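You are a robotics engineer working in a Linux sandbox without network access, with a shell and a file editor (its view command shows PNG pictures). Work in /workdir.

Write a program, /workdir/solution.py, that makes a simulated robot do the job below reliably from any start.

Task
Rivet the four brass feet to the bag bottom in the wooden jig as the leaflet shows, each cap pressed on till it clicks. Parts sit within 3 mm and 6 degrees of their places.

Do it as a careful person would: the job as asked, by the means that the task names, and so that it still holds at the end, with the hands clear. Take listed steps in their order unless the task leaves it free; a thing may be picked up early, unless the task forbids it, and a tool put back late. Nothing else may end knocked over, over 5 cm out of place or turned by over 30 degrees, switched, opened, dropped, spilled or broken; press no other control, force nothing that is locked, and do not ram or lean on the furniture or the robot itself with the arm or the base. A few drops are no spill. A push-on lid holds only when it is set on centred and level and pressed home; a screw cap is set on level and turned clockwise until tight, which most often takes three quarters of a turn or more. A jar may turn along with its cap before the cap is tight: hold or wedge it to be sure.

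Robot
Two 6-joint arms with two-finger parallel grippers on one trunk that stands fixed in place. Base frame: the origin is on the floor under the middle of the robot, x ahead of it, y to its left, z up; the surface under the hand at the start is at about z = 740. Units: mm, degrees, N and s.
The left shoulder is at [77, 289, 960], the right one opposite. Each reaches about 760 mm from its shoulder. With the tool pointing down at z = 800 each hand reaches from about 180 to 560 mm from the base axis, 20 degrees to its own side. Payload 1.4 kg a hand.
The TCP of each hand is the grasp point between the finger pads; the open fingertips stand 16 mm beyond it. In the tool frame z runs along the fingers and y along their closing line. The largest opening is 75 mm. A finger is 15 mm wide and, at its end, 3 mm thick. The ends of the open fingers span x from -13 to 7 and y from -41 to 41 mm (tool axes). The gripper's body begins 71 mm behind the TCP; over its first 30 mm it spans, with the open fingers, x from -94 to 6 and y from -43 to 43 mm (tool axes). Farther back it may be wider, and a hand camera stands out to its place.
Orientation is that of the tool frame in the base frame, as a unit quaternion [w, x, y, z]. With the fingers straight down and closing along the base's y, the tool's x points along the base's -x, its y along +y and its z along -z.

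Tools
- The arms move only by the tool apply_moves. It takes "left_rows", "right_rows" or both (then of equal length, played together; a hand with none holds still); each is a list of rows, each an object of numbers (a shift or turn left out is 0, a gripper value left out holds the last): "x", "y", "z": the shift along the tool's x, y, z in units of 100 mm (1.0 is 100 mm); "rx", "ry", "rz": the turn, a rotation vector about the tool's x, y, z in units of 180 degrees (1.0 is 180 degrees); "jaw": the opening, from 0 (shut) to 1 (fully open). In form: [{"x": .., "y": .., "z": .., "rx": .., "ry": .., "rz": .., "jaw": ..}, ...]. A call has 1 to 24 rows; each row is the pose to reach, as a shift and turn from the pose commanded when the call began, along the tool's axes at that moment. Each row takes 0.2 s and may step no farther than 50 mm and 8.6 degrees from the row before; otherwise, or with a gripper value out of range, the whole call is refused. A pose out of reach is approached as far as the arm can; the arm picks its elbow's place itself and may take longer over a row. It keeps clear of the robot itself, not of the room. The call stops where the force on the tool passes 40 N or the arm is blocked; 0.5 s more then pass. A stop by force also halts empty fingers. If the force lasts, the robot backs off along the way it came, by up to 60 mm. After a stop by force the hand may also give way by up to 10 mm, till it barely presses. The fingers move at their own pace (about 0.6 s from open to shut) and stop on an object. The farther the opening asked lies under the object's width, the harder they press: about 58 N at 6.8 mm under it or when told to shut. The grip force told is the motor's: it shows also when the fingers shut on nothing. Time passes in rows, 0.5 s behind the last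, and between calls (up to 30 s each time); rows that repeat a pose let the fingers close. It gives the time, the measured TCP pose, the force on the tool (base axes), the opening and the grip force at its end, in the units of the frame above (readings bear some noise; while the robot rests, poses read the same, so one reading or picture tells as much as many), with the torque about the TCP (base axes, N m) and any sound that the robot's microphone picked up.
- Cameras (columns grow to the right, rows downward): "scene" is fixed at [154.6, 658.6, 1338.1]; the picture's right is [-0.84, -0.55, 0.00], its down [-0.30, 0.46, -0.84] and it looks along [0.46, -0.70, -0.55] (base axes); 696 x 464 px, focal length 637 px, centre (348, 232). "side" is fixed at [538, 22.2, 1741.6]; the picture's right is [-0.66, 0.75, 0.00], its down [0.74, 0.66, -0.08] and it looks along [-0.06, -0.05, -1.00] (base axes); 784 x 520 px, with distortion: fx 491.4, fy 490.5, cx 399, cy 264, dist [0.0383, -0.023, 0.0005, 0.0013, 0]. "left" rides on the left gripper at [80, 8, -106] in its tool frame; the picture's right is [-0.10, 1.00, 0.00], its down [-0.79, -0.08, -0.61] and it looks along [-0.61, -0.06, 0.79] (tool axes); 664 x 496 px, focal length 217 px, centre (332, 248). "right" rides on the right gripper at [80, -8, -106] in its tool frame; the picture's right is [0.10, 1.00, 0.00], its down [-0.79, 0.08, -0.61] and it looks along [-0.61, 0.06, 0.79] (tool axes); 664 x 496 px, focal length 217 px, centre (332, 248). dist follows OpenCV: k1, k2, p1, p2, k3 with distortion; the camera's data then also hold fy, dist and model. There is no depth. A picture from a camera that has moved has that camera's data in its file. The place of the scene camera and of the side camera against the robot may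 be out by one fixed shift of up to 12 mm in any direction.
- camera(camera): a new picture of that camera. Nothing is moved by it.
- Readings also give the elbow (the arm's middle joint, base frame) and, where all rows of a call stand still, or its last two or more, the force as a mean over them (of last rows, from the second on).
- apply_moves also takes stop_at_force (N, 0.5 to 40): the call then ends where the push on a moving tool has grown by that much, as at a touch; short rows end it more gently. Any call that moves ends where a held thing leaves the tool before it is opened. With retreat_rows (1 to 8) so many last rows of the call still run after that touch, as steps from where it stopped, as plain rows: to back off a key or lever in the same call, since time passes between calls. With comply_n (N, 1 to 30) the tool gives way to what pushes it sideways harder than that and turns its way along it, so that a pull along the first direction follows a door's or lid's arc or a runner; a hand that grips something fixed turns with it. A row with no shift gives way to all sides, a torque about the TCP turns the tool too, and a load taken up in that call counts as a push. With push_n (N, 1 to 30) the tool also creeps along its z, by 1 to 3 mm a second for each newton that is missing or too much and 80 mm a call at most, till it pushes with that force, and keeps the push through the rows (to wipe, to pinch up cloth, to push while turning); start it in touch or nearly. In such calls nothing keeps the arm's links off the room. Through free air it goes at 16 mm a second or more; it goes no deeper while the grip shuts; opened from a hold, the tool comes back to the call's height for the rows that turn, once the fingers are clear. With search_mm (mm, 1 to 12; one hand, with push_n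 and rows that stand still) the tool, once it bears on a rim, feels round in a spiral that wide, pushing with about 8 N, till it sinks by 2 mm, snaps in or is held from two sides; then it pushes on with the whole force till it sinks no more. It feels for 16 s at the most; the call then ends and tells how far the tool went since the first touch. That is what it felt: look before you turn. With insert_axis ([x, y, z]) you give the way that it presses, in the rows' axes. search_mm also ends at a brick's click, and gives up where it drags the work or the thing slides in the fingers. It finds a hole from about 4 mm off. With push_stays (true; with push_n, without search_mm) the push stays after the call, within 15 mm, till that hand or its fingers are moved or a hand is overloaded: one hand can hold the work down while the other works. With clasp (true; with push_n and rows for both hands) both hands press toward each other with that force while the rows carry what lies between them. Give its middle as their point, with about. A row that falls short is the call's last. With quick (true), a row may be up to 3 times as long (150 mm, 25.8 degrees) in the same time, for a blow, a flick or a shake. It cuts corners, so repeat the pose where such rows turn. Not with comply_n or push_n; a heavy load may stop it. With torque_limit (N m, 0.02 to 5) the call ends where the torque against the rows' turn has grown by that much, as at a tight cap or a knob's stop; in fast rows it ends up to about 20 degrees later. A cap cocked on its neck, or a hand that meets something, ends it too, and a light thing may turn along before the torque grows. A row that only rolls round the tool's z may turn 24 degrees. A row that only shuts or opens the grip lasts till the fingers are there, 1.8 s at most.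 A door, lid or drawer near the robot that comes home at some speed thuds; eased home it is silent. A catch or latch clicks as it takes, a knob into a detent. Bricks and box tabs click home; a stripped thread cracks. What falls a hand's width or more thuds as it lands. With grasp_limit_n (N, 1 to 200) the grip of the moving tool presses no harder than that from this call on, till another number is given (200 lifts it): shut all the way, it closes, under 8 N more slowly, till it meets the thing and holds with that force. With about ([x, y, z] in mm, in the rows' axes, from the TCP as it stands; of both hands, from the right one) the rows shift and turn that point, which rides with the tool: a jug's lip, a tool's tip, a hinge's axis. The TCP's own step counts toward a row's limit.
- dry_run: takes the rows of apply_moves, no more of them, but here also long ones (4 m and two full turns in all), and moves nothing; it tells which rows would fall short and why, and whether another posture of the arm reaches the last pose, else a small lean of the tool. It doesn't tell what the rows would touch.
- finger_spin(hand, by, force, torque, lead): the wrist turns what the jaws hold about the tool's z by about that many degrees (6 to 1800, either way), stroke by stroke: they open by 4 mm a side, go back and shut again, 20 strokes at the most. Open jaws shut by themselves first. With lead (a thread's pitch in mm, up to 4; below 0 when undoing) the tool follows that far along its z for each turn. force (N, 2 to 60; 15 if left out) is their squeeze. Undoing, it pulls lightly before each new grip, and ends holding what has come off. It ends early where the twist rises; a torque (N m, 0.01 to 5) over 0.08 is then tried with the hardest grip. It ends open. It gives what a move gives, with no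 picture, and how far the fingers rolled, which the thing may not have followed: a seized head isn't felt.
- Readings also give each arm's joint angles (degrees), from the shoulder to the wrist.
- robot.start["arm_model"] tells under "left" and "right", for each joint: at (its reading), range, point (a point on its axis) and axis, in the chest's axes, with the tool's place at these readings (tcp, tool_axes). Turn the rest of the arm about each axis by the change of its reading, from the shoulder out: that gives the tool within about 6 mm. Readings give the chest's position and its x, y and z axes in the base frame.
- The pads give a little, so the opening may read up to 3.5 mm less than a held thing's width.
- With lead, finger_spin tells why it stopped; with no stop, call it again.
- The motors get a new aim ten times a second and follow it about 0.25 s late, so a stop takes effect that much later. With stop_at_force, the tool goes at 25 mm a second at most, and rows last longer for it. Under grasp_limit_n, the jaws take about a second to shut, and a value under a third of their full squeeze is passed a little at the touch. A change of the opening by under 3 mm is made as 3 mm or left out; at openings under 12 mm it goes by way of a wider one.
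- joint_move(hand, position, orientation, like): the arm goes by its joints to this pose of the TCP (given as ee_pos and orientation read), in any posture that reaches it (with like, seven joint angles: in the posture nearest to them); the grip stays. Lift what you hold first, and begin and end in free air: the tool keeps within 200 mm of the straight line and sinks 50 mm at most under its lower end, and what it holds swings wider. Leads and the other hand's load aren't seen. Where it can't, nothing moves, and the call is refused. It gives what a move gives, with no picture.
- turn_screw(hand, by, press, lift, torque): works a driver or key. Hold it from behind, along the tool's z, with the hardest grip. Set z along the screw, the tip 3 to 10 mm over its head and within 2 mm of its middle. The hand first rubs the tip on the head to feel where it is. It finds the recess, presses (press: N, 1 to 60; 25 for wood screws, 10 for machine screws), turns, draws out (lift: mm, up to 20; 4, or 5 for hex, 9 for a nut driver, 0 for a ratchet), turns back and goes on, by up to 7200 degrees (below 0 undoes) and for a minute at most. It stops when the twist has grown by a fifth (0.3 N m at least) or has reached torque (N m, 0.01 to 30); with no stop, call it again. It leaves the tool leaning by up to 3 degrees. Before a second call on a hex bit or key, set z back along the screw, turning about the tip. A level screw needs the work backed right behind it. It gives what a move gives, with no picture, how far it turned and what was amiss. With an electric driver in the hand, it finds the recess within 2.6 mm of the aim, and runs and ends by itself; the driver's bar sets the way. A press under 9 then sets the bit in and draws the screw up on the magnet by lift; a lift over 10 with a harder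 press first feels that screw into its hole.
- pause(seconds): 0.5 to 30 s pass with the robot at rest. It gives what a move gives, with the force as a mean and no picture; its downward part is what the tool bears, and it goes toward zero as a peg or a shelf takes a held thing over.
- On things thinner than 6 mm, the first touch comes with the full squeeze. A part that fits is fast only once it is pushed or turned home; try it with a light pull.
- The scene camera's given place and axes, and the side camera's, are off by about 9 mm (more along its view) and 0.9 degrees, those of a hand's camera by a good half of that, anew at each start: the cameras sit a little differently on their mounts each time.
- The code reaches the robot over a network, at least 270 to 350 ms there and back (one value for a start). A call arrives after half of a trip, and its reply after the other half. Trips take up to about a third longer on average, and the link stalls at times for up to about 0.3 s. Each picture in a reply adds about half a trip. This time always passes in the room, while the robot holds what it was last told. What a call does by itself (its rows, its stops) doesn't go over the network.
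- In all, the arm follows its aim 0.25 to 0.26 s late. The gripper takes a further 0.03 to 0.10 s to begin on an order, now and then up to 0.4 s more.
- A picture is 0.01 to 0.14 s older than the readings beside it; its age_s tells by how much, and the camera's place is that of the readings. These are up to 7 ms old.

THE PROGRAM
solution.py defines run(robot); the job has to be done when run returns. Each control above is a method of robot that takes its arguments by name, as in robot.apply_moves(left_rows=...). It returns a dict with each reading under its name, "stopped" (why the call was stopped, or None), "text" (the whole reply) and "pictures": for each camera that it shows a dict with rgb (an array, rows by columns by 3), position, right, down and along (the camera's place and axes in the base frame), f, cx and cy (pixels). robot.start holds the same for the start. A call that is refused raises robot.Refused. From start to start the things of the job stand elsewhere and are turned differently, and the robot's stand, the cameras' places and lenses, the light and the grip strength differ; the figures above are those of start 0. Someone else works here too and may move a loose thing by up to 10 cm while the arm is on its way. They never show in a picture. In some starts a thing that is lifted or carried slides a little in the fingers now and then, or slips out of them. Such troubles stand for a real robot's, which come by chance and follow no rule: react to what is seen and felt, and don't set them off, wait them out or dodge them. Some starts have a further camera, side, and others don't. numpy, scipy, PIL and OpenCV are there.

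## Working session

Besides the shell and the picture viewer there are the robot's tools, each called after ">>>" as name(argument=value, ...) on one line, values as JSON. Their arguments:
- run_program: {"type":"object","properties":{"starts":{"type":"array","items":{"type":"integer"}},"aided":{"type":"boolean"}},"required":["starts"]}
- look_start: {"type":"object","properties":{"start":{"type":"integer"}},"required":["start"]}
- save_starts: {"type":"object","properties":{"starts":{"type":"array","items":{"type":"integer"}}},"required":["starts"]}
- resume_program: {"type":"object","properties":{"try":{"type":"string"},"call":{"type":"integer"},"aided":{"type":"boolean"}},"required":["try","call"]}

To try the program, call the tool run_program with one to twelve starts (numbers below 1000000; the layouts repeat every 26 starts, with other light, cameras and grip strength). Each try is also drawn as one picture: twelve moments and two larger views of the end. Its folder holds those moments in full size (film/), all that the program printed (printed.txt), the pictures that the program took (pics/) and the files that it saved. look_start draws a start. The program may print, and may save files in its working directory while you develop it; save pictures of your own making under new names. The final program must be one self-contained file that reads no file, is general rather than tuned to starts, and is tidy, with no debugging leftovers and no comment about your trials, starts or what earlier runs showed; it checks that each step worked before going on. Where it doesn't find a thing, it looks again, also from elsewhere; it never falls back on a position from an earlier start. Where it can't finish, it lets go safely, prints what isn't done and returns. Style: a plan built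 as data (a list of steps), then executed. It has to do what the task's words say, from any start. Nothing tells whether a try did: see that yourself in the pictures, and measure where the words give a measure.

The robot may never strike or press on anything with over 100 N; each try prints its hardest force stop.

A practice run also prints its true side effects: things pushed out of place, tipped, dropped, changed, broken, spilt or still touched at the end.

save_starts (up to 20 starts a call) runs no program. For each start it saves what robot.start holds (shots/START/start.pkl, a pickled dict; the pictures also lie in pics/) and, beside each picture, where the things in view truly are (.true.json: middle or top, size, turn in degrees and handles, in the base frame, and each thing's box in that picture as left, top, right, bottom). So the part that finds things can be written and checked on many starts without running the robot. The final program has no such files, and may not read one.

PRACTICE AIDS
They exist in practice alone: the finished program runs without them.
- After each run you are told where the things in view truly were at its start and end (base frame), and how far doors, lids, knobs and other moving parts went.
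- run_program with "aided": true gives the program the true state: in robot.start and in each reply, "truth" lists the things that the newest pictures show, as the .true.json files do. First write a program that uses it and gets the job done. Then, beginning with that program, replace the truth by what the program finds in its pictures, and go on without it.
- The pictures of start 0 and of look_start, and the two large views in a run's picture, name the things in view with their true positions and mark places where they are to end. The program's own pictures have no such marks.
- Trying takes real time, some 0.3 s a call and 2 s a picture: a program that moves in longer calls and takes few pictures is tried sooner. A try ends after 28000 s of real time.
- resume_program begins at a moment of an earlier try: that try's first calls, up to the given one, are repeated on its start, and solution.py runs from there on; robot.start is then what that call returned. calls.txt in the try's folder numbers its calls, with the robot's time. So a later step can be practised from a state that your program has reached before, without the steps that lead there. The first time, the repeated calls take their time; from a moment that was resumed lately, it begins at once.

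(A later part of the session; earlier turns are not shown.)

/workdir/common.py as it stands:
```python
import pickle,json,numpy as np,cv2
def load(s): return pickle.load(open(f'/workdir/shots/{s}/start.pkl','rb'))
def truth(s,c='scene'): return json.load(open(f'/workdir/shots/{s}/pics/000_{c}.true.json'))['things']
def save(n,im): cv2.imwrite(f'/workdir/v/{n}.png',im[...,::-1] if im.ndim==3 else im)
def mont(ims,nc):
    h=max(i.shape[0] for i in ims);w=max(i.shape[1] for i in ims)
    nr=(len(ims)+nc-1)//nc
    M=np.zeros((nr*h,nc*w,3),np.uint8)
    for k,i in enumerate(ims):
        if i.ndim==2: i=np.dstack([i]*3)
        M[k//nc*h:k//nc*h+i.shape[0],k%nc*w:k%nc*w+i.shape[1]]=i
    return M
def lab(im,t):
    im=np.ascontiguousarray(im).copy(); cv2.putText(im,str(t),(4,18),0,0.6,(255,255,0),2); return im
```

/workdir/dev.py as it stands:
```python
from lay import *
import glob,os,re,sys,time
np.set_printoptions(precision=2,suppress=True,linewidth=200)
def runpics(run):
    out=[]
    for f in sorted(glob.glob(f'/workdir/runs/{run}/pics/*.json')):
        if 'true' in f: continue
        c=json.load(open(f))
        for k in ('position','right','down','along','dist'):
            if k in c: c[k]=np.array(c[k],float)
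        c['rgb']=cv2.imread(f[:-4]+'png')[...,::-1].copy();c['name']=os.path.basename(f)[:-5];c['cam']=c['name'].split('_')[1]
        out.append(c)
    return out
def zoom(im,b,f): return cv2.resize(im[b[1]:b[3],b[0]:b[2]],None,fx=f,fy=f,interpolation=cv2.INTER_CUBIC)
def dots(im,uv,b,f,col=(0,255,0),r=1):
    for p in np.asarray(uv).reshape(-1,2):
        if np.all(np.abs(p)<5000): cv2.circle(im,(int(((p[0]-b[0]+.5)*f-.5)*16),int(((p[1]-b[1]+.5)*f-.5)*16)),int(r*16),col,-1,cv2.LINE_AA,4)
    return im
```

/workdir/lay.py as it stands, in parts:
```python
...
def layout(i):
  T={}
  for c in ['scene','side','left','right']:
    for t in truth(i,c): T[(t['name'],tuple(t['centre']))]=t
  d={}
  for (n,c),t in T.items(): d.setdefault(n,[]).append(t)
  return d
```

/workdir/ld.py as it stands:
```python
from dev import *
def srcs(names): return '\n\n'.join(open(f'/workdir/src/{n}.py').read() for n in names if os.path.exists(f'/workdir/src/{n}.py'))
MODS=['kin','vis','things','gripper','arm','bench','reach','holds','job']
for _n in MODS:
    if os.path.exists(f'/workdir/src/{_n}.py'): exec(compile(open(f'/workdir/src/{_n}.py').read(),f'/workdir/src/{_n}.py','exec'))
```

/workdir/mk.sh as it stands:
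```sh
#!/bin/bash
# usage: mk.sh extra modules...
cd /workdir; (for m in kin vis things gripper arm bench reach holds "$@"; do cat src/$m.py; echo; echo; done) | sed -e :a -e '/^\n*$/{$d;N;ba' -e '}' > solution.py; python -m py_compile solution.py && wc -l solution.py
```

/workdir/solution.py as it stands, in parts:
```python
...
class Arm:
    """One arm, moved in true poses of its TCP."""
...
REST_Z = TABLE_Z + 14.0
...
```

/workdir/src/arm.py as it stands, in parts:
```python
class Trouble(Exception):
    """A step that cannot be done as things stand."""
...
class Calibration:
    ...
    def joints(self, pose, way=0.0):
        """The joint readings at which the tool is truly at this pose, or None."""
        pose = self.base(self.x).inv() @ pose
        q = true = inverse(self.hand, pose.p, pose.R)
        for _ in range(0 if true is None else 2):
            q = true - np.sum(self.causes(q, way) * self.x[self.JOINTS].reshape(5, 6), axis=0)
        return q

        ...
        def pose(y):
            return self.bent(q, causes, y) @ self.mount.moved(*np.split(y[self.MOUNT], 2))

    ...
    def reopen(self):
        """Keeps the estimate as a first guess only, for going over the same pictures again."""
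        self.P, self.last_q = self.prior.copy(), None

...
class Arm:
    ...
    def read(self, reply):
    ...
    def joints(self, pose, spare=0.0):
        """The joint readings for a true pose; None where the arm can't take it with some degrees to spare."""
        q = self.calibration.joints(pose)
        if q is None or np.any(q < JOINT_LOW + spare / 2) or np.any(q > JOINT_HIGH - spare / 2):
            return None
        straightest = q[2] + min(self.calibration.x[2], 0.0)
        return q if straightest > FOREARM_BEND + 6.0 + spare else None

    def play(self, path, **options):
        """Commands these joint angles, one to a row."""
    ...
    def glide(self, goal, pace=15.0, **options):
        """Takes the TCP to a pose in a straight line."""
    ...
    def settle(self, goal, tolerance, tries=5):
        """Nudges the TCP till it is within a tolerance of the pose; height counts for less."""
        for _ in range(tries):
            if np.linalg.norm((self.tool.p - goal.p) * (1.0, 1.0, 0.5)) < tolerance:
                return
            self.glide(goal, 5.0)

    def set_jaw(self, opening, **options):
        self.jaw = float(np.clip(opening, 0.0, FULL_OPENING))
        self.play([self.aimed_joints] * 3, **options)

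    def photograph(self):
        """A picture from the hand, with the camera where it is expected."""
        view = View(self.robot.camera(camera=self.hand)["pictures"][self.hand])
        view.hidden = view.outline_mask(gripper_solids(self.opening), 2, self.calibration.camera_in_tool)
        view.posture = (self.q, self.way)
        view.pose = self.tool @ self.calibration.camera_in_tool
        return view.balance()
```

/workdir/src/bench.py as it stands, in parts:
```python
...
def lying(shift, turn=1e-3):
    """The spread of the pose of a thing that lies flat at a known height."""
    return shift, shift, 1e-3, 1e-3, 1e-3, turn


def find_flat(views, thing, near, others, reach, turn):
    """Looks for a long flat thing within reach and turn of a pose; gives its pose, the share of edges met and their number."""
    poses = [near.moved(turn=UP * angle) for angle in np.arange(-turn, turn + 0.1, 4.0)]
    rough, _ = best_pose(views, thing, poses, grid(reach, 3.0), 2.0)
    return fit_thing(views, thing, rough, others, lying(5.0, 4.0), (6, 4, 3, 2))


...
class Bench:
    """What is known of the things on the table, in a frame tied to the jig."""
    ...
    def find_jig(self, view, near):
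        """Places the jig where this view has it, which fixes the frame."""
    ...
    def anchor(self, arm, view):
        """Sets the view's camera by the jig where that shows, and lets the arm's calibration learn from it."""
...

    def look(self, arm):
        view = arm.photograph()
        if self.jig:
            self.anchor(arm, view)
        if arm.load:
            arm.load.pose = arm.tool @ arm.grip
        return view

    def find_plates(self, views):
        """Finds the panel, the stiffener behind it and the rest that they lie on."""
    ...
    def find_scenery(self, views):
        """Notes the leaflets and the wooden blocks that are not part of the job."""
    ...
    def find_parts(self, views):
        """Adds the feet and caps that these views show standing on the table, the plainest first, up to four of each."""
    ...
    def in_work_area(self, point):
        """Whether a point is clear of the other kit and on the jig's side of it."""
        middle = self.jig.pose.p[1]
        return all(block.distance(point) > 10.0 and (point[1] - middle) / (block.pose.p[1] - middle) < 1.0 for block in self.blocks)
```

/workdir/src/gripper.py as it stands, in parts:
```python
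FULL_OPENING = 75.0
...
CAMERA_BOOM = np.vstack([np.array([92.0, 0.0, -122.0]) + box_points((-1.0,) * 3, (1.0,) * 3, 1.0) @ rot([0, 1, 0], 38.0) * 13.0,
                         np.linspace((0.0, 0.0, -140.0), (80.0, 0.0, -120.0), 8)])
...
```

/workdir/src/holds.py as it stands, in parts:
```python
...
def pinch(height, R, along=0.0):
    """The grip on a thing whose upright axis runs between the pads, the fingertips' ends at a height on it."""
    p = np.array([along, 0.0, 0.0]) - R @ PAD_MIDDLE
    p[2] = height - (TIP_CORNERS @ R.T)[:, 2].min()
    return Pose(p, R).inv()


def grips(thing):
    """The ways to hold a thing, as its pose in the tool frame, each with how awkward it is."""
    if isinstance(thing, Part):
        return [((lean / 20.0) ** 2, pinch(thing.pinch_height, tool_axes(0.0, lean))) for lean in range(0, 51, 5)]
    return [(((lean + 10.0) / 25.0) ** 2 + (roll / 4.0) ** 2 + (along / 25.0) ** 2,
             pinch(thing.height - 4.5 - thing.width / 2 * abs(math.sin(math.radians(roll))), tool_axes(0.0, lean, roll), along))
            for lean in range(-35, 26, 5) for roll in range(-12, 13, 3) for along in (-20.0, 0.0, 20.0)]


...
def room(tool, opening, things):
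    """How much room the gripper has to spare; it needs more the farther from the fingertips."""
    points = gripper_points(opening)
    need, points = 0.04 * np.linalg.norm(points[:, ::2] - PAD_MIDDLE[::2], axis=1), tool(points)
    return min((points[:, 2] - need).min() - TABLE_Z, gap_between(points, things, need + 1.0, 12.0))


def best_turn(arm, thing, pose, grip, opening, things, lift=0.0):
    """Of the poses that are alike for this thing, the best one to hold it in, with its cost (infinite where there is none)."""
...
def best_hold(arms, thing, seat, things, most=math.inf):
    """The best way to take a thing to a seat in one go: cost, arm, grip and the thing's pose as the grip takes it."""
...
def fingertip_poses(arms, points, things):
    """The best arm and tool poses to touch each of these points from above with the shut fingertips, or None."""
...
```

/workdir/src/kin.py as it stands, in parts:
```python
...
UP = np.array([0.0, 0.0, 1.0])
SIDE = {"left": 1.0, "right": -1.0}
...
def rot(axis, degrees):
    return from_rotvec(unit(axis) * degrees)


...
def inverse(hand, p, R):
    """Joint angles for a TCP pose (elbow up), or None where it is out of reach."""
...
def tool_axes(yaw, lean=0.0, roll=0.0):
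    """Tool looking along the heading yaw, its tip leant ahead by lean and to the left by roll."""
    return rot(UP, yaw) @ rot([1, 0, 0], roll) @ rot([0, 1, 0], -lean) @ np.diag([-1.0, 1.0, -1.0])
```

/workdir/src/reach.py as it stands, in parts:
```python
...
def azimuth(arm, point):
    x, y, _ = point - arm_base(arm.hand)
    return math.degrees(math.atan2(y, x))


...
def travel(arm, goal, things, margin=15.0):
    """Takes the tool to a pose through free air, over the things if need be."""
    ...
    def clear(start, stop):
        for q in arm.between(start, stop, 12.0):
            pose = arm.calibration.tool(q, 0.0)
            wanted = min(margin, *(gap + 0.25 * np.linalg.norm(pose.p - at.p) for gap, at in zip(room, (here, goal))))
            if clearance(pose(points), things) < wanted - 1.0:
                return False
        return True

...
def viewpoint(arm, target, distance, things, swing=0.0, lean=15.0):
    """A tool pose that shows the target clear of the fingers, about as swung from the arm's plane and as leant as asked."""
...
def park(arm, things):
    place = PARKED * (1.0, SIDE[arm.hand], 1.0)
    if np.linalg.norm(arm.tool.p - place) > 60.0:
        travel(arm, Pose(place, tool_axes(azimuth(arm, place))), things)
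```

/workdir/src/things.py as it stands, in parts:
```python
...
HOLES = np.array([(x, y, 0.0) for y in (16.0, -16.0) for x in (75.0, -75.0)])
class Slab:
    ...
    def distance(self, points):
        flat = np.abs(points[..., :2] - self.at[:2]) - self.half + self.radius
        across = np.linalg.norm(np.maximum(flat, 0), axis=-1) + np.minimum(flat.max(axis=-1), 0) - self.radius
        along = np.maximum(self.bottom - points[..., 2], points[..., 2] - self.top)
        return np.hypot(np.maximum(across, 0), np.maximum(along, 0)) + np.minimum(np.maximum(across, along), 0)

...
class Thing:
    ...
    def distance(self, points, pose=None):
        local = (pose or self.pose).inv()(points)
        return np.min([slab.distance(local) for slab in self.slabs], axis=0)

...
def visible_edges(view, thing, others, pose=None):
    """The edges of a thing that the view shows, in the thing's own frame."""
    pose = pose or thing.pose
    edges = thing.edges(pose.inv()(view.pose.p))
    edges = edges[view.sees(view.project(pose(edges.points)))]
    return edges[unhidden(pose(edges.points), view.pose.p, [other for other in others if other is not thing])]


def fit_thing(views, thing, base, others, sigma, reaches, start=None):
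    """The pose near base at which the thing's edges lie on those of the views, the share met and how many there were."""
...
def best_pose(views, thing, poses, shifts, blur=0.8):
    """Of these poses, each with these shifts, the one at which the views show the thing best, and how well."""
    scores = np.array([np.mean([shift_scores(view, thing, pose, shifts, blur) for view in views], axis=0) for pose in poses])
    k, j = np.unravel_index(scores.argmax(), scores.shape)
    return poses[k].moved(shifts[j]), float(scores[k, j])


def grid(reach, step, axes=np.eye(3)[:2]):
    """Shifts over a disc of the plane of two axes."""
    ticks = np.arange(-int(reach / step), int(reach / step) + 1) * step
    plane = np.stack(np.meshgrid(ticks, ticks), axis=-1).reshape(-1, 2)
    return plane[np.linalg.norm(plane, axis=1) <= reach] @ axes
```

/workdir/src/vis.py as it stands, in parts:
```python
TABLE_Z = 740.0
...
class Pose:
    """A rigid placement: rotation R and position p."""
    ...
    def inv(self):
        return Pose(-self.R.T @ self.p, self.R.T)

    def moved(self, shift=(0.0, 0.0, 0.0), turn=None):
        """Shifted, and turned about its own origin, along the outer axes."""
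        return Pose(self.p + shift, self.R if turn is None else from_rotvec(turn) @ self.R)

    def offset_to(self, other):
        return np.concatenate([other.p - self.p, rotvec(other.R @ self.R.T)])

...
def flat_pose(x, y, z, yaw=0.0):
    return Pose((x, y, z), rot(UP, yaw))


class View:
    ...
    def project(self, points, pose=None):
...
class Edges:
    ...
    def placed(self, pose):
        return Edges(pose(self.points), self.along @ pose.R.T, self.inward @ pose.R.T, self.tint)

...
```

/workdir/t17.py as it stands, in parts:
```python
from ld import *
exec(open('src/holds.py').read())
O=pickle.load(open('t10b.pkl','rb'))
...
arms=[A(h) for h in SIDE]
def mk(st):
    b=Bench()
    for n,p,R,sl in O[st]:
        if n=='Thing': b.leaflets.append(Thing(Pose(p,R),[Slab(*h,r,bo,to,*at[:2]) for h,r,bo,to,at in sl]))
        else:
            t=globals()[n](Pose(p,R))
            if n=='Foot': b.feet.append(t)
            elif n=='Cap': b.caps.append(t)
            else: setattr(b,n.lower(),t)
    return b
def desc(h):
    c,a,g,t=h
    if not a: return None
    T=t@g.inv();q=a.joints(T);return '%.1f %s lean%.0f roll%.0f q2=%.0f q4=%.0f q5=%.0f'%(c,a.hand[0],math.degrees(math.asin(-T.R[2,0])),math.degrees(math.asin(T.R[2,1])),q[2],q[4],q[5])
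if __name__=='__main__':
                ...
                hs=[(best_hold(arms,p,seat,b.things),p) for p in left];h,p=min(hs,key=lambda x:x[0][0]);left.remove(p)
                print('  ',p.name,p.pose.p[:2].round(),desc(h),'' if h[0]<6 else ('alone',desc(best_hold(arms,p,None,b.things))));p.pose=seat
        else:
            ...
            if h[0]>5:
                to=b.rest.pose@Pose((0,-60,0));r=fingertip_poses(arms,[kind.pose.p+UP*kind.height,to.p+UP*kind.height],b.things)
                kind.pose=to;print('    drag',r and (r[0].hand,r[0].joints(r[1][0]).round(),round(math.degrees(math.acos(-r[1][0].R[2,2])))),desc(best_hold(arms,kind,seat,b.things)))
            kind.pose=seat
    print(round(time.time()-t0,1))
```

```bash
cd /workdir; python - <<'E'
def sub(f,a,b):
    s=open(f).read(); assert a in s,(f,a); open(f,'w').write(s.replace(a,b,1))
sub('src/holds.py','(along / 25.0) ** 2,','abs(along) / 35.0,')
sub('src/holds.py','for along in (-20.0, 0.0, 20.0)]','for along in (-70.0, -20.0, 0.0, 20.0, 70.0)]')
sub('t17.py','''    for n,p,R,sl in O[st]:
''','''    T=layout(st)['red bottom panel'][0];X=flat_pose(*T['centre'][:2],REST_Z,T['yaw'])@Pose(*O[st][1][1:3]).inv()
    for n,p,R,sl in O[st]:
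        p,R=X(p),X.R@R
''')
sub('t17.py',"return '%.1f %s lean","return str(T.inv()(t.p)[0].round())+' %.1f %s lean")
sub('t17.py','''                to=b.rest.pose@Pose((0,-60,0));r=fingertip_poses(arms,[kind.pose.p+UP*kind.height,to.p+UP*kind.height],b.things)
                kind.pose=to;print('    drag',r and (r[0].hand,r[0].joints(r[1][0]).round(),round(math.degrees(math.acos(-r[1][0].R[2,2])))),desc(best_hold(arms,kind,seat,b.things)))
''','''                p0=kind.pose
                for sh in ((0,-35,0),(0,-45,0),(0,-55,0),(25,-45,0),(-25,-45,0)):
                    kind.pose=p0;to=b.rest.pose@Pose(sh);r=fingertip_poses(arms,[kind.pose.p+UP*kind.height,to.p+UP*kind.height],b.things)
                    kind.pose=to;print('    drag',sh,r and (r[0].hand,round(math.degrees(math.acos(-r[1][0].R[2,2])))),desc(best_hold(arms,kind,seat,b.things)))
''')
sub('t17.py',"print('  ',p.name,p.pose.p[:2].round(),desc(h),","h[0]>4 and print('  ',p.name,p.pose.p[:2].round(),desc(h),")
E
OMP_NUM_THREADS=1 python t17.py; cat > t18.py <<'E'
from t17 import *
for lean in (44,46,48,50,52,54):
    g=pinch(2.0,tool_axes(0,lean));T=flat_pose(742,-208,740,azimuth(arms[1],np.array([742,-208,0])))@g.inv()
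    print(lean,inverse('right',T.p,T.R),(T(CAMERA_BOOM)[:,2].min()-740).round(1))
E
python t18.py
```

```text
1
   foot [711. 324.] 15.0 5.5 l lean40 roll-0 q2=40 q4=91 q5=1 
   red panel 1.0 2.2 l lean-10 roll-0 q2=46 q4=80 q5=102
   stiffener None
    drag (0, -35, 0) ('left', 25) 1.0 2.5 l lean-10 roll-0 q2=37 q4=80 q5=102
    drag (0, -45, 0) ('left', 25) 1.0 2.3 l lean-10 roll-0 q2=46 q4=80 q5=102
    drag (0, -55, 0) ('left', 25) 1.0 2.3 l lean-10 roll-0 q2=53 q4=80 q5=102
    drag (25, -45, 0) ('left', 25) 1.0 2.4 l lean-10 roll-0 q2=42 q4=80 q5=105
    drag (-25, -45, 0) ('left', 25) 1.0 2.3 l lean-10 roll-0 q2=49 q4=80 q5=99
11.7
2
   red panel 57.0 7.3 r lean-35 roll3 q2=31 q4=57 q5=106
    drag (0, -35, 0) ('left', 25) 62.0 8.7 r lean-30 roll6 q2=28 q4=63 q5=106
    drag (0, -45, 0) ('left', 25) 61.0 7.1 r lean-30 roll3 q2=27 q4=62 q5=106
    drag (0, -55, 0) ('left', 25) 64.0 6.5 r lean-25 roll3 q2=35 q4=67 q5=107
    drag (25, -45, 0) ('left', 25) 64.0 6.5 r lean-25 roll3 q2=28 q4=66 q5=104
    drag (-25, -45, 0) ('left', 25) -63.0 11.4 l lean25 roll9 q2=34 q4=68 q5=-75
   stiffener None
    drag (0, -35, 0) ('left', 45) None
    drag (0, -45, 0) ('left', 45) 60.0 7.2 r lean-30 roll3 q2=27 q4=62 q5=106
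    drag (0, -55, 0) ('left', 45) 63.0 6.3 r lean-25 roll3 q2=35 q4=67 q5=107
    drag (25, -45, 0) ('left', 45) 63.0 6.7 r lean-25 roll3 q2=28 q4=66 q5=104
    drag (-25, -45, 0) ('left', 45) None
10.9
4
   red panel 1.0 2.3 l lean-10 roll0 q2=48 q4=81 q5=109
   stiffener None
    drag (0, -35, 0) ('left', 25) 1.0 2.5 l lean-10 roll0 q2=40 q4=81 q5=108
    drag (0, -45, 0) ('left', 25) 1.0 2.4 l lean-10 roll0 q2=48 q4=81 q5=109
    drag (0, -55, 0) ('left', 25) 1.0 2.6 l lean-10 roll0 q2=55 q4=81 q5=109
    drag (25, -45, 0) ('left', 25) 1.0 2.5 l lean-10 roll0 q2=42 q4=81 q5=111
    drag (-25, -45, 0) ('left', 25) 1.0 2.4 l lean-10 roll0 q2=53 q4=80 q5=106
12.0
9
   red panel 1.0 1.9 l lean-0 roll-0 q2=40 q4=90 q5=-73
   stiffener None
    drag (0, -35, 0) ('left', 25) 1.0 2.1 l lean-5 roll-0 q2=49 q4=85 q5=95
    drag (0, -45, 0) ('left', 25) 1.0 2.1 l lean-5 roll-0 q2=56 q4=85 q5=95
    drag (0, -55, 0) ('left', 25) 1.0 1.9 l lean-5 roll-0 q2=44 q4=95 q5=-71
    drag (25, -45, 0) ('left', 25) 1.0 2.1 l lean-5 roll-0 q2=55 q4=85 q5=98
    drag (-25, -45, 0) ('left', 25) 1.0 2.0 l lean-5 roll-0 q2=42 q4=95 q5=-74
   cap [656. -42.] 5.0 4.8 r lean40 roll0 q2=42 q4=87 q5=-4 
14.2
12
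   foot [581. 175.] 15.0 6.0 l lean40 roll-0 q2=96 q4=87 q5=-4 ('alone', '6.0 0.9 l lean15 roll-0 q2=45 q4=89 q5=-4')
   foot [689.  72.] 16.0 6.5 l lean45 roll-0 q2=41 q4=92 q5=2 ('alone', '16.0 5.3 l lean45 roll-0 q2=41 q4=92 q5=2')
   red panel 1.0 3.4 r lean-20 roll3 q2=40 q4=71 q5=105
   stiffener None
    drag (0, -35, 0) ('right', 35) -0.0 4.1 r lean-25 roll3 q2=34 q4=66 q5=104
    drag (0, -45, 0) ('right', 35) 0.0 3.6 r lean-20 roll3 q2=41 q4=71 q5=105
    drag (0, -55, 0) ('right', 35) -0.0 3.2 r lean-20 roll0 q2=39 q4=71 q5=105
    drag (25, -45, 0) ('right', 35) 1.0 3.4 r lean-15 roll3 q2=41 q4=76 q5=104
    drag (-25, -45, 0) ('right', 35) 0.0 3.9 r lean-20 roll3 q2=35 q4=72 q5=108
9.8
13
   red panel 1.0 2.1 r lean-5 roll0 q2=55 q4=85 q5=104
   stiffener 71.0 14.8 r lean-0 roll12 q2=37 q4=92 q5=98
    drag (0, -35, 0) ('right', 20) 1.0 2.3 r lean-5 roll0 q2=49 q4=85 q5=104
    drag (0, -45, 0) ('right', 20) 1.0 2.2 r lean-5 roll0 q2=56 q4=85 q5=104
    drag (0, -55, 0) ('right', 20) 1.0 2.4 r lean5 roll0 q2=41 q4=85 q5=-66
    drag (25, -45, 0) ('right', 20) 1.0 2.1 r lean5 roll0 q2=41 q4=85 q5=-69
    drag (-25, -45, 0) ('right', 20) 1.0 2.3 r lean-10 roll0 q2=56 q4=80 q5=106
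14.4
14
   red panel 57.0 7.7 r lean-35 roll3 q2=26 q4=57 q5=105
    drag (0, -35, 0) ('right', 30) 58.0 9.3 r lean-35 roll6 q2=28 q4=57 q5=105
    drag (0, -45, 0) ('right', 30) 57.0 7.5 r lean-35 roll3 q2=28 q4=57 q5=105
    drag (0, -55, 0) ('right', 30) 64.0 6.2 r lean-25 roll3 q2=33 q4=67 q5=106
    drag (25, -45, 0) ('right', 30) 61.0 6.8 r lean-30 roll3 q2=29 q4=61 q5=102
    drag (-25, -45, 0) ('left', 30) None
   stiffener None
    drag (0, -35, 0) ('right', 45) None
    drag (0, -45, 0) ('right', 45) 56.0 7.7 r lean-35 roll3 q2=28 q4=57 q5=105
    drag (0, -55, 0) ('right', 45) 63.0 6.3 r lean-25 roll3 q2=33 q4=67 q5=106
    drag (25, -45, 0) ('right', 45) 60.0 7.0 r lean-30 roll3 q2=29 q4=61 q5=102
    drag (-25, -45, 0) ('right', 45) None
   cap [ 743. -207.] 7.0 7.1 r lean50 roll-0 q2=39 q4=87 q5=-3 ('alone', '7.0 6.6 r lean50 roll-0 q2=39 q4=87 q5=-3')
10.5
17
   red panel 1.0 5.3 r lean-20 roll6 q2=34 q4=71 q5=99
    drag (0, -35, 0) ('right', 25) 0.0 9.9 r lean25 roll-9 q2=29 q4=68 q5=-74
    drag (0, -45, 0) ('right', 25) 1.0 5.2 r lean-15 roll6 q2=32 q4=76 q5=100
    drag (0, -55, 0) ('right', 25) 1.0 3.8 r lean-20 roll3 q2=33 q4=71 q5=99
    drag (25, -45, 0) ('right', 25) 1.0 5.1 r lean-15 roll6 q2=36 q4=76 q5=97
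    drag (-25, -45, 0) ('right', 25) 1.0 5.5 r lean-20 roll6 q2=31 q4=71 q5=101
   stiffener None
    drag (0, -35, 0) ('right', 35) 1.0 13.1 r lean0 roll12 q2=37 q4=93 q5=104
    drag (0, -45, 0) ('right', 35) 1.0 12.9 r lean0 roll12 q2=46 q4=93 q5=104
    drag (0, -55, 0) ('right', 35) 0.0 3.9 r lean-20 roll3 q2=33 q4=71 q5=99
    drag (25, -45, 0) ('right', 35) 1.0 12.8 r lean0 roll12 q2=51 q4=93 q5=102
    drag (-25, -45, 0) ('right', 35) 1.0 13.0 r lean0 roll12 q2=40 q4=94 q5=107
   cap [ 716. -345.] 5.0 5.1 r lean40 roll-0 q2=33 q4=88 q5=-3 
12.9
44 None 27.0
46 None 21.9
48 [ 7.68 81.91 32.44 17.65 90.   -0.  ] 16.7
50 [ 7.68 78.75 40.24 11.01 90.    0.  ] 11.5
52 [ 7.68 76.63 46.02  5.35 90.    0.  ] 6.3
54 [ 7.68 75.09 50.72  0.19 90.    0.  ] 0.3
```

```bash
cd /workdir; cat > src/hands.py <<'E'
class Lost(Trouble):
    """A thing is not where it was thought to be."""

    def __init__(self, thing):
        super().__init__(f"the {thing.name} is not where it was")
        self.thing = thing


def spread_in(R, shifts, turns):
    """The covariance of a pose from its spreads along and about the axes R."""
    root = np.kron(np.eye(2), R) * np.concatenate([shifts, turns])
    return root @ root.T


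def refit(bench, view, thing, reach):
    """Sets a lying thing's pose by a close view; raises Lost where the view doesn't show it within reach of its place."""
    if isinstance(thing, Part):
        rough, score = best_pose([view], thing, [thing.pose], grid(reach, 0.7))
        pose, share, count = fit_thing([view], thing, rough, bench.things, lying(2.0), (3, 2, 2))
    else:
        pose, share, count = find_flat([view], thing, thing.pose, bench.things, reach, 4.0)
    if share < 0.5 or count < 10:
        raise Lost(thing)
    thing.pose = pose


def see_load(bench, arm):
    """Measures how the held thing sits in the fingers."""
    thing = arm.load
    view = bench.look(arm)
    if abs(arm.opening - thing.width + 1.5) > 3.0 + 0.05 * thing.width:
        raise Lost(thing)
    if isinstance(thing, Part):
        level = rot(UP, arm.tool.yaw)
        spread = spread_in(level, (2.0, 0.5, 0.2), (0.5, 1.5, 0.01))
    else:
        spread = spread_in(arm.tool.R, (2.0, 0.7, 1.0), (2.0, 2.0, 1.0))
    pose, share, count = fit_thing([view], thing, thing.pose, bench.things, spread, (4, 3, 2, 2))
    thing.pose, arm.grip = pose, arm.tool.inv() @ pose
    return share


def take(bench, arm, thing, grip, turned):
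    """Looks, closes on the thing with this grip and lifts it."""
    thing.pose, arm.jaw = turned, thing.approach

    def tool(height):
        return thing.pose.moved(UP * height) @ grip.inv()

    travel(arm, tool(30.0 + thing.height), bench.things)
    refit(bench, bench.look(arm), thing, 12.0)
    arm.glide(tool(14.0), 8.0)
    refit(bench, bench.look(arm, False), thing, 3.0)
    arm.settle(tool(5.0), 1.0, 3)
    arm.settle(tool(0.0), 1.0, 3)
    refit(bench, bench.look(arm, False), thing, 3.0)
    arm.set_jaw(0.0, grasp_limit_n=thing.squeeze)
    arm.load, arm.grip = thing, arm.tool.inv() @ thing.pose
    arm.grip.p[1] = 0.0
    arm.glide(arm.tool.moved(UP * 30.0), 8.0)
    see_load(bench, arm)


def let_go(arm):
    """Opens the fingers and lifts them clear."""
    opening, arm.load = arm.load.release, None
    arm.set_jaw(opening)
    arm.glide(arm.tool.moved(UP * 30.0), 8.0)


def put(bench, arm, seat, entry):
    """Sets the held thing down at a seat that it enters over the last entry millimetres."""
    thing = arm.load
    lift = 0.0 if isinstance(thing, Part) else 6.0
    seat = best_turn(arm, thing, seat, arm.grip, thing.release, bench.things, lift)[1]
    if seat is None:
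        raise Trouble(f"the {thing.name} can't be brought to its place as it is held")

    def tool(height):
        return seat.moved(UP * height) @ arm.grip.inv()

    def height():
        return (thing.pose.p - seat.p)[2]

    travel(arm, tool(entry + 20.0), bench.things)
    see_load(bench, arm)
    arm.glide(tool(entry + 6.0), 5.0)
    see_load(bench, arm)
    arm.settle(tool(entry + 2.5), 0.6)
    lowest = next((h for h in range(7) if room(tool(h), thing.release, [t for t in bench.things if t is not thing]) > -1.0), 7)
    arm.glide(tool(lowest - 1.5), 3.0)
    see_load(bench, arm)
    down = arm.aim.R.T @ -UP
    if entry and height() > lowest + 0.5 * entry:
        arm.play([arm.aimed_joints] * 2, push_n=8.0, search_mm=4.0, insert_axis=list(map(float, down)))
        see_load(bench, arm)
    if isinstance(thing, Cap) and entry:
        arm.play([arm.aimed_joints] * 8, push_n=25.0, insert_axis=list(map(float, down)))
        see_load(bench, arm)
    let_go(arm)
    thing.pose = seat
E
cat > src/job.py <<'E'
class Job:
    def __init__(self, robot):
        self.arms = [Arm(robot, hand) for hand in SIDE]
        self.bench = Bench()
        self.seated = []

    def turn_to(self, arm):
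        """Gets the other arm out of this one's way."""
        for other in self.arms:
            if other is not arm:
                park(other, self.bench.things)

    def look_at(self, arm, target, distance, swing=0.0, lean=15.0):
        pose = viewpoint(arm, np.array(target, float), distance, self.bench.things, swing, lean)
        if pose is None:
            return []
        travel(arm, pose, self.bench.things)
        return [self.bench.look(arm)]

    def survey(self):
        bench, views = self.bench, []
        for arm in self.arms:
            self.turn_to(arm)
            side = SIDE[arm.hand]
            if not bench.jig:
                near = np.array([480.0, 30.0, 755.0])
                view, = self.look_at(arm, near, 340.0)
                bench.find_jig(view, near)
                bench.anchor(arm, view)
            jig, own = bench.jig.pose.p, []
            for stop in ((jig, 330, 0, 15), (jig, 270, 45, 5), (jig, 270, -45, 25), ((620, 260 * side, 745), 300, 0, 25),
                         ((340, 260 * side, 745), 300, 0, 0), ((330, 0, 745), 260, 0, 0), (jig + (130, 0, 0), 230, 0, 30), (jig, 190, 20, 20)):
                own += self.look_at(arm, *stop)
            arm.calibration.reopen()
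            for view in own:
                bench.anchor(arm, view)
            views += own
        bench.find_plates(views)
        bench.find_scenery(views)
        bench.find_parts(views)

    def staging_spot(self, arm, part, grip, seat):
        """A free place where this arm can set the part down and from which it goes easily to its seat."""
        bench = self.bench
        others = [thing for thing in bench.things if thing is not part]
        spots = [flat_pose(x, y, TABLE_Z) for x in range(320, 581, 20) for y in range(-320, 321, 20)]
        spots = [spot for spot in spots if min(thing.distance(spot.p + 6.0 * UP) for thing in others) > 40.0 and bench.in_work_area(spot.p)]
        spots.sort(key=lambda spot: np.linalg.norm(spot.p - seat.p + (70.0, 0.0, 0.0)) + 0.3 * np.linalg.norm(spot.p - part.pose.p))
        for spot in spots:
            if best_turn(arm, part, spot, grip, part.release, others)[0] < 3.0:
                if best_hold(self.arms, type(part)(spot), seat, others, 3.5)[1]:
                    return spot
        raise Trouble(f"no free place to take the {part.name} anew")

    def seat_part(self, parts, hole):
        bench = self.bench
        loose = [part for part in parts if part not in self.seated]
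        seat = bench.jig.pose @ Pose(HOLES[hole] + UP * loose[0].seat_height)
        (cost, arm, grip, turned), part = min(((best_hold(self.arms, part, seat, bench.things, 4.5), part) for part in loose), key=lambda o: o[0][0])
        if not arm:
            (cost, arm, grip, turned), part = min(((best_hold(self.arms, part, None, bench.things), part) for part in loose), key=lambda o: o[0][0])
            spot = self.staging_spot(arm, part, grip, seat)
            self.turn_to(arm)
            take(bench, arm, part, grip, turned)
            put(bench, arm, spot, 0.0)
            cost, arm, grip, turned = best_hold(self.arms, part, seat, bench.things)
        self.turn_to(arm)
        take(bench, arm, part, grip, turned)
        put(bench, arm, seat, part.entry)
        self.seated.append(part)
        self.look_at(arm, seat.p, 190.0)

    def draw_near(self, plate):
        bench = self.bench
        goal = bench.rest.pose @ Pose((0.0, -53.0, 0.0))
        arm, (start, end) = fingertip_poses(self.arms, [plate.pose.p + UP * plate.height, goal.p + UP * plate.height], bench.things)
        self.turn_to(arm)
        view = self.look_at(arm, plate.pose.p, 220.0, 0.0, 25.0)
        refit(bench, view[0], plate, 12.0)
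        arm.jaw = 0.0
        travel(arm, start.moved(UP * 25.0), bench.things)
        arm.settle(start.moved(UP * 4.0), 1.5)
        arm.glide(start.moved(UP * -3.0), 3.0)
        for k in np.linspace(0, 1, 4)[1:]:
            arm.glide(start.moved(UP * -3.0 + k * (end.p - start.p)), 6.0)
        arm.glide(arm.tool.moved(UP * 25.0), 8.0)
        arm.jaw = FULL_OPENING
        plate.pose = plate.pose.moved(goal.p - plate.pose.p)
        view = self.look_at(arm, plate.pose.p, 220.0, 0.0, 25.0)
        refit(bench, view[0], plate, 110.0)

    def lay_plate(self, plate):
        bench = self.bench
        seat = bench.jig.pose @ Pose(UP * plate.seat_height)
        cost, arm, grip, turned = best_hold(self.arms, plate, seat, bench.things)
        if cost > 4.0 and (not arm or bench.rest.pose.inv()(plate.pose.p)[1] > -35.0):
            self.draw_near(plate)
            cost, arm, grip, turned = best_hold(self.arms, plate, seat, bench.things)
        self.turn_to(arm)
        take(bench, arm, plate, grip, turned)
        put(bench, arm, seat, plate.entry)
        self.look_at(arm, seat.p, 190.0)


def run(robot):
    job = Job(robot)
    job.survey()
    for hole in range(4):
        job.seat_part(job.bench.feet, hole)
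    job.lay_plate(job.bench.panel)
    job.lay_plate(job.bench.stiffener)
    for hole in range(4):
        job.seat_part(job.bench.caps, hole)
E
cat > src/devlog.py <<'E'
import pickle, traceback, time as _time
np.set_printoptions(precision=2, suppress=True, linewidth=220)
_LOG = open('log.txt', 'w')
_S = dict(n=0, depth=0, view=None, bench=None, pic=0, job=None)
def LOG(*a):
    print(' ' * _S['depth'] + ' '.join(str(x) for x in a), file=_LOG, flush=True)
def _overlay():
    v, b = _S['view'], _S['bench']
    if v is None: return
    _S['view'] = None
    im = cv2.resize(np.clip(v.image[:380], 0, 255).astype(np.uint8), None, fx=2, fy=2, interpolation=cv2.INTER_CUBIC)
    for t in b.things:
        if hasattr(t, 'edges'):
            for p in v.project(visible_edges(v, t, b.things).placed(t.pose).points):
                cv2.circle(im, (int((p[0] * 2 + .5) * 16), int((p[1] * 2 + .5) * 16)), 11, (0, 255, 0), -1, cv2.LINE_AA, 4)
    cv2.imwrite('o_%03d.jpg' % _S['n'], im[..., ::-1], [1, 88])
    _VIEWS.append(dict(n=_S['n'], pic=_S['pic'], p=v.pose.p, R=v.pose.R, hidden=np.packbits(v.hidden), things=[(type(t).__name__, t.pose.p.copy(), t.pose.R.copy()) for t in b.things]))
_VIEWS = []
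class _Proxy:
    def __init__(s, r): s.r = r; s.start = r.start; s.Refused = r.Refused
    def __getattr__(s, name):
        def call(**k):
            _overlay(); _S['n'] += 1
            rep = getattr(s.r, name)(**k)
            if name == 'camera':
                _S['pic'] += 1
                _S['truth'] = rep.get('truth')
            else:
                h = 'left' if 'left_rows' in k else 'right'
                o = {a: b for a, b in k.items() if not a.endswith('rows')}
                extra = [x for x in rep['text'].split('\n') if not x.startswith(('left_', 'right_', 't:', 'chest', 'truth'))]
                _S['last'] = '#%d t%.0f F%s w%.1f g%.0f' % (_S['n'], rep['t'], np.array(rep[h + '_ft_force']).round(), rep[h + '_grip_width'], rep[h + '_grip_force'])
                if o or rep['stopped'] or any('sound' in x.lower() or 'hear' in x.lower() for x in extra): LOG('CALL', _S['last'], {a: (np.round(b, 2).tolist()) for a, b in o.items()}, rep['stopped'], extra, {a: rep[a] for a in rep if 'sound' in a})
            return rep
        return call
def _wrap(owner, name, before=None, after=None):
    ns = owner if isinstance(owner, dict) else None
    f = ns[name] if ns else getattr(owner, name)
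    def g(*a, **k):
        if before: LOG(before(*a, **k))
        _S['depth'] += 1 if before else 0
        try: r = f(*a, **k)
        except Trouble as e:
            LOG('!!', name, repr(e)); raise
        finally: _S['depth'] -= 1 if before else 0
        if after:
            t = after(r, *a, **k)
            if t: LOG(t)
        return r
    if ns: ns[name] = g
    else: setattr(owner, name, g)
def _tl(T): return 'lean%.0f roll%.0f yaw%.0f' % (math.degrees(math.asin(-T.R[2, 0])), math.degrees(math.asin(T.R[2, 1])), (T.yaw + 360) % 360 - 180)
def _look(r, b, arm, *a, **k):
    _S['view'], _S['bench'] = r, b
    return 'look #%d %s' % (_S['n'], 'anchored' if getattr(r, 'anchored', 0) else '')
_G = globals()
_wrap(Bench, 'look', None, _look)
_wrap(Bench, 'fit_camera', None, lambda r, b, v, *a: '  cam %s share %.2f n%d' % (v.pose.offset_to(r[0]), r[2], r[3]))
_wrap(Arm, 'glide', None, lambda r, arm, goal, *a, **k: 'glide %s to %s err %s' % (_S['last'], goal.p.round(1), goal.offset_to(arm.tool)))
_wrap(_G, 'fit_thing', None, lambda r, views, thing, base, *a, **k: '  fit %s %s d%s share %.2f n%d' % (thing.name, r[0].p.round(1), thing.pose.offset_to(r[0]), r[1], r[2]) if len(views) == 1 else None)
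_wrap(_G, 'take', lambda b, arm, thing, grip, turned, *a: 'TAKE %s %s at %s %s grip %s q %s' % (arm.hand, thing.name, thing.pose.p.round(), _tl(turned @ grip.inv()), grip.p.round(1), arm.joints(turned @ grip.inv()).round()))
_wrap(_G, 'put', lambda b, arm, seat, *a: 'PUT %s at %s' % (arm.load.name, seat.p.round(1)))
_wrap(_G, 'see_load', None, lambda r, b, arm, *a: '  load at %s tilt %.1f grip %s' % (arm.load.pose.p.round(1), arm.load.tilt, arm.grip.p))
for _n in ('survey', 'seat_part', 'draw_near', 'lay_plate'):
    if hasattr(Job, _n): _wrap(Job, _n, lambda *a, _n=_n: '== %s #%d' % (_n, _S['n']))
_run = run
def run(robot):
    pickle.dump(robot.start, open('start.pkl', 'wb'))
    t0 = _time.process_time()
    try: _run(_Proxy(robot))
    except Exception:
        LOG(traceback.format_exc()); print(traceback.format_exc()[-300:])
    _overlay(); pickle.dump(_VIEWS, open('views.pkl', 'wb'))
    print('calls', _S['n'], 'cpu %.0f' % (_time.process_time() - t0))
E
python - <<'E'
def sub(f,a,b):
    s=open(f).read(); assert a in s,(f,a); open(f,'w').write(s.replace(a,b,1))
sub('/workdir/src/bench.py','''    def look(self, arm):
        view = arm.photograph()
        if self.jig:
''','''    def look(self, arm, anchored=True):
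        view = arm.photograph()
        if self.jig and anchored:
''')
E
sed -i "s/'holds','job'/'holds','hands','job'/" ld.py; sed -i 's/reach holds "/reach holds hands job "/' mk.sh; ./mk.sh devlog
```

```text
1481 solution.py
```

>>> run_program(starts=[4,13], aided=true)

```text
start 4: the program ran to its end; ended at 72 s after 35 calls; force stops 0; side effects: none; picture: runs/008_start4/film.png
truly, at the start (base frame, mm): red bottom panel middle [554.0, 69.0, 755.0], turned -89.0 degrees; bottom stiffener middle [641.0, 71.0, 756.0], turned -89.0 degrees; brass bag foot middle [473.0, 235.0, 754.0], turned 170.0 degrees; brass bag foot middle [516.0, 353.0, 754.0], turned 114.0 degrees; brass bag foot middle [459.0, 282.0, 754.0], turned 96.0 degrees; brass bag foot middle [578.0, 252.0, 754.0], turned 105.0 degrees; rivet cap middle [605.0, -72.0, 746.0], turned -73.0 degrees; rivet cap middle [377.0, 43.0, 746.0], turned -159.0 degrees; rivet cap middle [378.0, -46.0, 746.0], turned -171.0 degrees; rivet cap middle [574.0, -119.0, 746.0], turned 102.0 degrees; black cord lock plunger middle [460.0, 437.0, 763.0], turned -90.0 degrees; cord lock spring middle [460.0, 493.0, 755.0], turned -90.0 degrees; teal cord lock plunger middle [520.0, 437.0, 763.0], turned -90.0 degrees; cord lock spring middle [520.0, 493.0, 755.0], turned -90.0 degrees; spring block middle [520.0, 465.0, 746.0], turned -90.0 degrees; red cord lock plunger middle [580.0, 437.0, 763.0], turned -90.0 degrees
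truly, at the end (base frame, mm): red bottom panel middle [554.0, 69.0, 755.0], turned -89.0 degrees; bottom stiffener middle [641.0, 71.0, 756.0], turned -89.0 degrees; brass bag foot middle [473.0, 235.0, 754.0], turned 170.0 degrees; brass bag foot middle [516.0, 353.0, 754.0], turned 114.0 degrees; brass bag foot middle [459.0, 282.0, 754.0], turned 96.0 degrees; brass bag foot middle [578.0, 252.0, 754.0], turned 105.0 degrees; rivet cap middle [605.0, -72.0, 746.0], turned -73.0 degrees; rivet cap middle [377.0, 43.0, 746.0], turned -159.0 degrees; rivet cap middle [378.0, -46.0, 746.0], turned -171.0 degrees; rivet cap middle [574.0, -119.0, 746.0], turned 102.0 degrees; panel rest middle [599.0, 70.0, 747.0], turned -89.0 degrees; black cord lock plunger middle [460.0, 437.0, 763.0], turned -90.0 degrees; cord lock spring middle [460.0, 493.0, 755.0], turned -90.0 degrees; teal cord lock plunger middle [520.0, 437.0, 763.0], turned -90.0 degrees; cord lock spring middle [520.0, 493.0, 755.0], turned -90.0 degrees; spring block middle [520.0, 465.0, 746.0], turned -90.0 degrees
ch.find_scenery(views)
    ~~~~~~~~~~~~~~~~~~^^^^^^^
  File "solution.py", line 994, in find_scenery
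    free = np.min([thing.distance(MAP) for thing in (self.jig, self.panel, self.rest)], axis=0) > 20.0
                   ^^^^^^^^^^^^^^
AttributeError: 'NoneType' object has no attribute 'distance'

calls 35 cpu 8

start 13: the program ran to its end; ended at 98 s after 47 calls; force stops 0; side effects: feet stud is still touched; picture: runs/008_start13/film.png
truly, at the start (base frame, mm): red bottom panel middle [553.0, -132.0, 755.0], turned -92.0 degrees; bottom stiffener middle [639.0, -135.0, 756.0], turned -92.0 degrees; brass bag foot middle [380.0, -52.0, 754.0], turned 69.0 degrees; brass bag foot middle [491.0, 99.0, 754.0], turned -55.0 degrees; brass bag foot middle [500.0, 179.0, 754.0], turned 21.0 degrees; brass bag foot middle [431.0, 72.0, 754.0], turned -128.0 degrees; rivet cap middle [268.0, -41.0, 746.0], turned -16.0 degrees; rivet cap middle [365.0, -190.0, 746.0], turned 51.0 degrees; rivet cap middle [622.0, -260.0, 746.0], turned 162.0 degrees; rivet cap middle [313.0, -121.0, 746.0], turned -116.0 degrees; cord lock spring middle [460.0, 343.0, 755.0], turned -90.0 degrees; black cord lock plunger middle [460.0, 287.0, 763.0], turned -90.0 degrees; cord lock spring middle [520.0, 343.0, 755.0], turned -90.0 degrees; teal cord lock plunger middle [520.0, 287.0, 763.0], turned -90.0 degrees; spring block middle [520.0, 315.0, 746.0], turned -90.0 degrees; panel rest middle [597.0, -133.0, 747.0], turned -92.0 degrees
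truly, at the end (base frame, mm): red bottom panel middle [553.0, -132.0, 755.0], turned -92.0 degrees; bottom stiffener middle [639.0, -135.0, 756.0], turned -92.0 degrees; brass bag foot middle [384.0, -48.0, 783.0], turned 77.0 degrees; brass bag foot middle [491.0, 99.0, 754.0], turned -55.0 degrees; brass bag foot middle [500.0, 179.0, 754.0], turned 21.0 degrees; brass bag foot middle [431.0, 72.0, 754.0], turned -128.0 degrees; rivet cap middle [268.0, -41.0, 746.0], turned -16.0 degrees; rivet cap middle [365.0, -190.0, 746.0], turned 51.0 degrees; rivet cap middle [622.0, -260.0, 746.0], turned 162.0 degrees; rivet cap middle [313.0, -121.0, 746.0], turned -116.0 degrees; panel rest middle [597.0, -133.0, 747.0], turned -92.0 degrees; cord lock spring middle [460.0, 343.0, 755.0], turned -90.0 degrees; black cord lock plunger middle [460.0, 287.0, 763.0], turned -90.0 degrees; cord lock spring middle [520.0, 343.0, 755.0], turned -90.0 degrees; spring block middle [520.0, 315.0, 746.0], turned -90.0 degrees; teal cord lock plunger middle [520.0, 287.0, 763.0], turned -90.0 degrees
^^^^^^^^^
  File "solution.py", line 1250, in take
    see_load(bench, arm)
    ~~~~~~~~^^^^^^^^^^^^
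  File "solution.py", line 1449, in g
    try: r = f(*a, **k)
             ~^^^^^^^^^
  File "solution.py", line 1221, in see_load
    raise Lost(thing)
<run_path>.Lost: the foot is not where it was

calls 47 cpu 11
```

```bash
cd /workdir; cut -c1-260 runs/008_start13/log.txt | tail -52; grep -n "share" runs/008_start4/log.txt | cut -c1-200 | tail -22
```

```text
   cam [-0.73 -0.89 -0.5   0.13 -0.07  0.07] share 0.92 n298
   cam [ 0.88  0.47 -0.03  0.03 -0.01 -0.07] share 0.97 n108
   cam [ 0.21 -0.81 -0.08 -0.12 -0.11  0.04] share 0.99 n314
   cam [-0.95  0.84  0.3   0.09 -0.2   0.08] share 0.99 n341
   cam [-0.23 -0.14 -0.25 -0.07 -0.03  0.  ] share 0.83 n136
   cam [-0.96 -0.32  0.23  0.03 -0.12  0.02] share 0.95 n382
== seat_part #36
 TAKE right foot at [387. -54. 740.] lean5 roll0 yaw45 grip [ 2.7  0.  32.9] q [39. 46. 89. 39. 91. -6.]
    cam [ 0.11  0.06  0.16 -0.03  0.01  0.02] share 0.98 n313
  look #38 anchored
    fit foot [387.  -53.6 740. ] d[ 0.03  0.22 -0.    0.   -0.   -0.  ] share 0.93 n40
  glide #39 t88 F[-0. -0.  0.] w26.4 g0 to [386.8 -53.7 787. ] err [-0.92  0.46 -0.75 -0.03  0.11  0.41]
  look #40 
    fit foot [387.  -53.3 740. ] d[ 0.05  0.26 -0.    0.   -0.    0.  ] share 0.88 n42
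  glide #41 t90 F[-2. -1.  1.] w26.4 g0 to [386.9 -53.5 778. ] err [-1.77 -0.01 -0.55  0.13  0.06 -0.12]
  glide #42 t92 F[-1. -0.  1.] w26.4 g0 to [386.9 -53.5 778. ] err [-0.05 -0.25  1.04 -0.08  0.01 -0.09]
  glide #43 t93 F[-0. -1.  0.] w26.4 g0 to [386.9 -53.5 773. ] err [ 0.03 -0.71 -0.9  -0.   -0.12 -0.18]
  look #44 
    fit foot [387.9 -54.2 740. ] d[ 0.93 -0.88 -0.    0.   -0.    0.  ] share 0.86 n44
  CALL #45 t96 F[-0. -0.  0.] w16.6 g31 {'grasp_limit_n': 30.0} None ["right joints allow a turn about the tool's z of: [130.0, -110.0]"] {}
  glide #46 t97 F[ 1.  1. -0.] w16.6 g30 to [387.1 -54.6 799.4] err [-0.35 -0.02 -1.23 -0.04  0.04  0.1 ]
    cam [-0.28  0.53 -0.15 -0.05  0.03  0.04] share 0.97 n266
  look #47 anchored
  !! see_load Lost('the foot is not where it was')
  !! take Lost('the foot is not where it was')
 !! seat_part Lost('the foot is not where it was')
Traceback (most recent call last):
  File "solution.py", line 1477, in run
    try: _run(_Proxy(robot))
         ~~~~^^^^^^^^^^^^^^^
  File "solution.py", line 1401, in run
    job.seat_part(job.bench.feet, hole)
    ~~~~~~~~~~~~~^^^^^^^^^^^^^^^^^^^^^^
  File "solution.py", line 1449, in g
    try: r = f(*a, **k)
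             ~^^^^^^^^^
  File "solution.py", line 1360, in seat_part
    take(bench, arm, part, grip, turned)
    ~~~~^^^^^^^^^^^^^^^^^^^^^^^^^^^^^^^^
  File "solution.py", line 1449, in g
    try: r = f(*a, **k)
             ~^^^^^^^^^
  File "solution.py", line 1250, in take
    see_load(bench, arm)
    ~~~~~~~~^^^^^^^^^^^^
  File "solution.py", line 1449, in g
    try: r = f(*a, **k)
             ~^^^^^^^^^
  File "solution.py", line 1221, in see_load
    raise Lost(thing)
<run_path>.Lost: the foot is not where it was

28:   cam [-0.8   0.31  0.27  0.15 -0.02  0.02] share 0.97 n309
29:   cam [-2.39  0.51 -0.31  0.21  0.04 -0.03] share 0.94 n126
30:   cam [-1.38  0.66 -0.99  0.18 -0.05 -0.06] share 0.98 n329
31:   cam [-1.09 -1.08  0.44 -0.2  -0.18 -0.09] share 0.95 n351
32:   cam [ 0.19  0.39 -0.34  0.1  -0.06  0.06] share 0.92 n131
33:   cam [-1.01  0.67  0.29  0.06 -0.15  0.13] share 0.96 n381
34:   cam [-4.67  9.97  2.4  -2.25 -0.18 -1.21] share 0.91 n341
36:   cam [-0.83 -8.13 -8.68  1.39 -0.05  0.26] share 0.85 n382
38:   cam [-1.15 -0.08 -1.13  0.7  -0.94 -0.11] share 0.68 n279
40:   cam [-3.27  1.27  0.69  0.18  0.18  0.01] share 0.90 n83
42:   cam [-4.86 -2.7  -1.61  1.    0.07 -0.14] share 0.92 n330
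44:   cam [-0.17  0.01  0.16  0.2  -0.08 -0.02] share 0.91 n339
46:   cam [ 1.74 -0.73  1.09 -0.06 -0.29 -0.04] share 0.88 n153
48:   cam [ 0.18  0.69 -0.89  0.1   0.17  0.16] share 0.89 n350
50:   cam [-2.94  8.51  6.34 -1.74 -0.01 -0.57] share 0.92 n345
51:   cam [-0.58 -6.11 -6.85  1.26 -0.28  0.24] share 0.86 n383
52:   cam [-0.84  0.72 -0.56  0.46 -0.5  -0.07] share 0.62 n280
53:   cam [-2.04 -0.68 -0.7  -0.08 -0.02  0.01] share 0.92 n84
54:   cam [-2.25 -2.15 -1.55  0.56 -0.   -0.1 ] share 0.95 n336
55:   cam [ 0.31  0.54  0.25  0.23 -0.11 -0.02] share 0.91 n333
56:   cam [ 1.23 -0.12  1.    0.08 -0.18  0.06] share 0.91 n153
57:   cam [ 0.36  0.42 -0.6   0.12  0.18  0.13] share 0.90 n351
```

```bash
cd /workdir; cat > mo.py <<'E'
import sys,cv2,numpy as np
from common import mont,lab
# usage: mo.py run ncol scale box(x0,y0,x1,y1 in 2x px | all) n1 n2 ...
run,nc,sc,box=sys.argv[1],int(sys.argv[2]),float(sys.argv[3]),sys.argv[4]
ims=[]
for n in sys.argv[5:]:
    r=run
    if ':' in n: r,n=n.split(':');r=run.split('_')[0]+'_start'+r
    im=cv2.imread(f'/workdir/runs/{r}/o_{int(n):03d}.jpg')
    if box!='all': b=list(map(int,box.split(',')));im=im[b[1]:b[3],b[0]:b[2]]
    ims.append(lab(cv2.resize(im,None,fx=sc,fy=sc,interpolation=cv2.INTER_AREA if sc<1 else cv2.INTER_CUBIC),n))
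cv2.imwrite('/workdir/v/m.png',mont(ims,nc))
E
ls runs/008_start4/*.jpg | tr '\n' ' ' | sed 's/runs.008_start4.//g'; python mo.py 008_start4 2 0.55 all 21 23 25 27; cp v/m.png v/m1.png; python mo.py 008_start13 3 1.4 500,380,830,680 40 44 47
```

```text
o_002.jpg o_004.jpg o_006.jpg o_008.jpg o_010.jpg o_012.jpg o_014.jpg o_016.jpg o_018.jpg o_021.jpg o_023.jpg o_025.jpg o_027.jpg o_029.jpg o_031.jpg o_033.jpg o_035.jpg 
```

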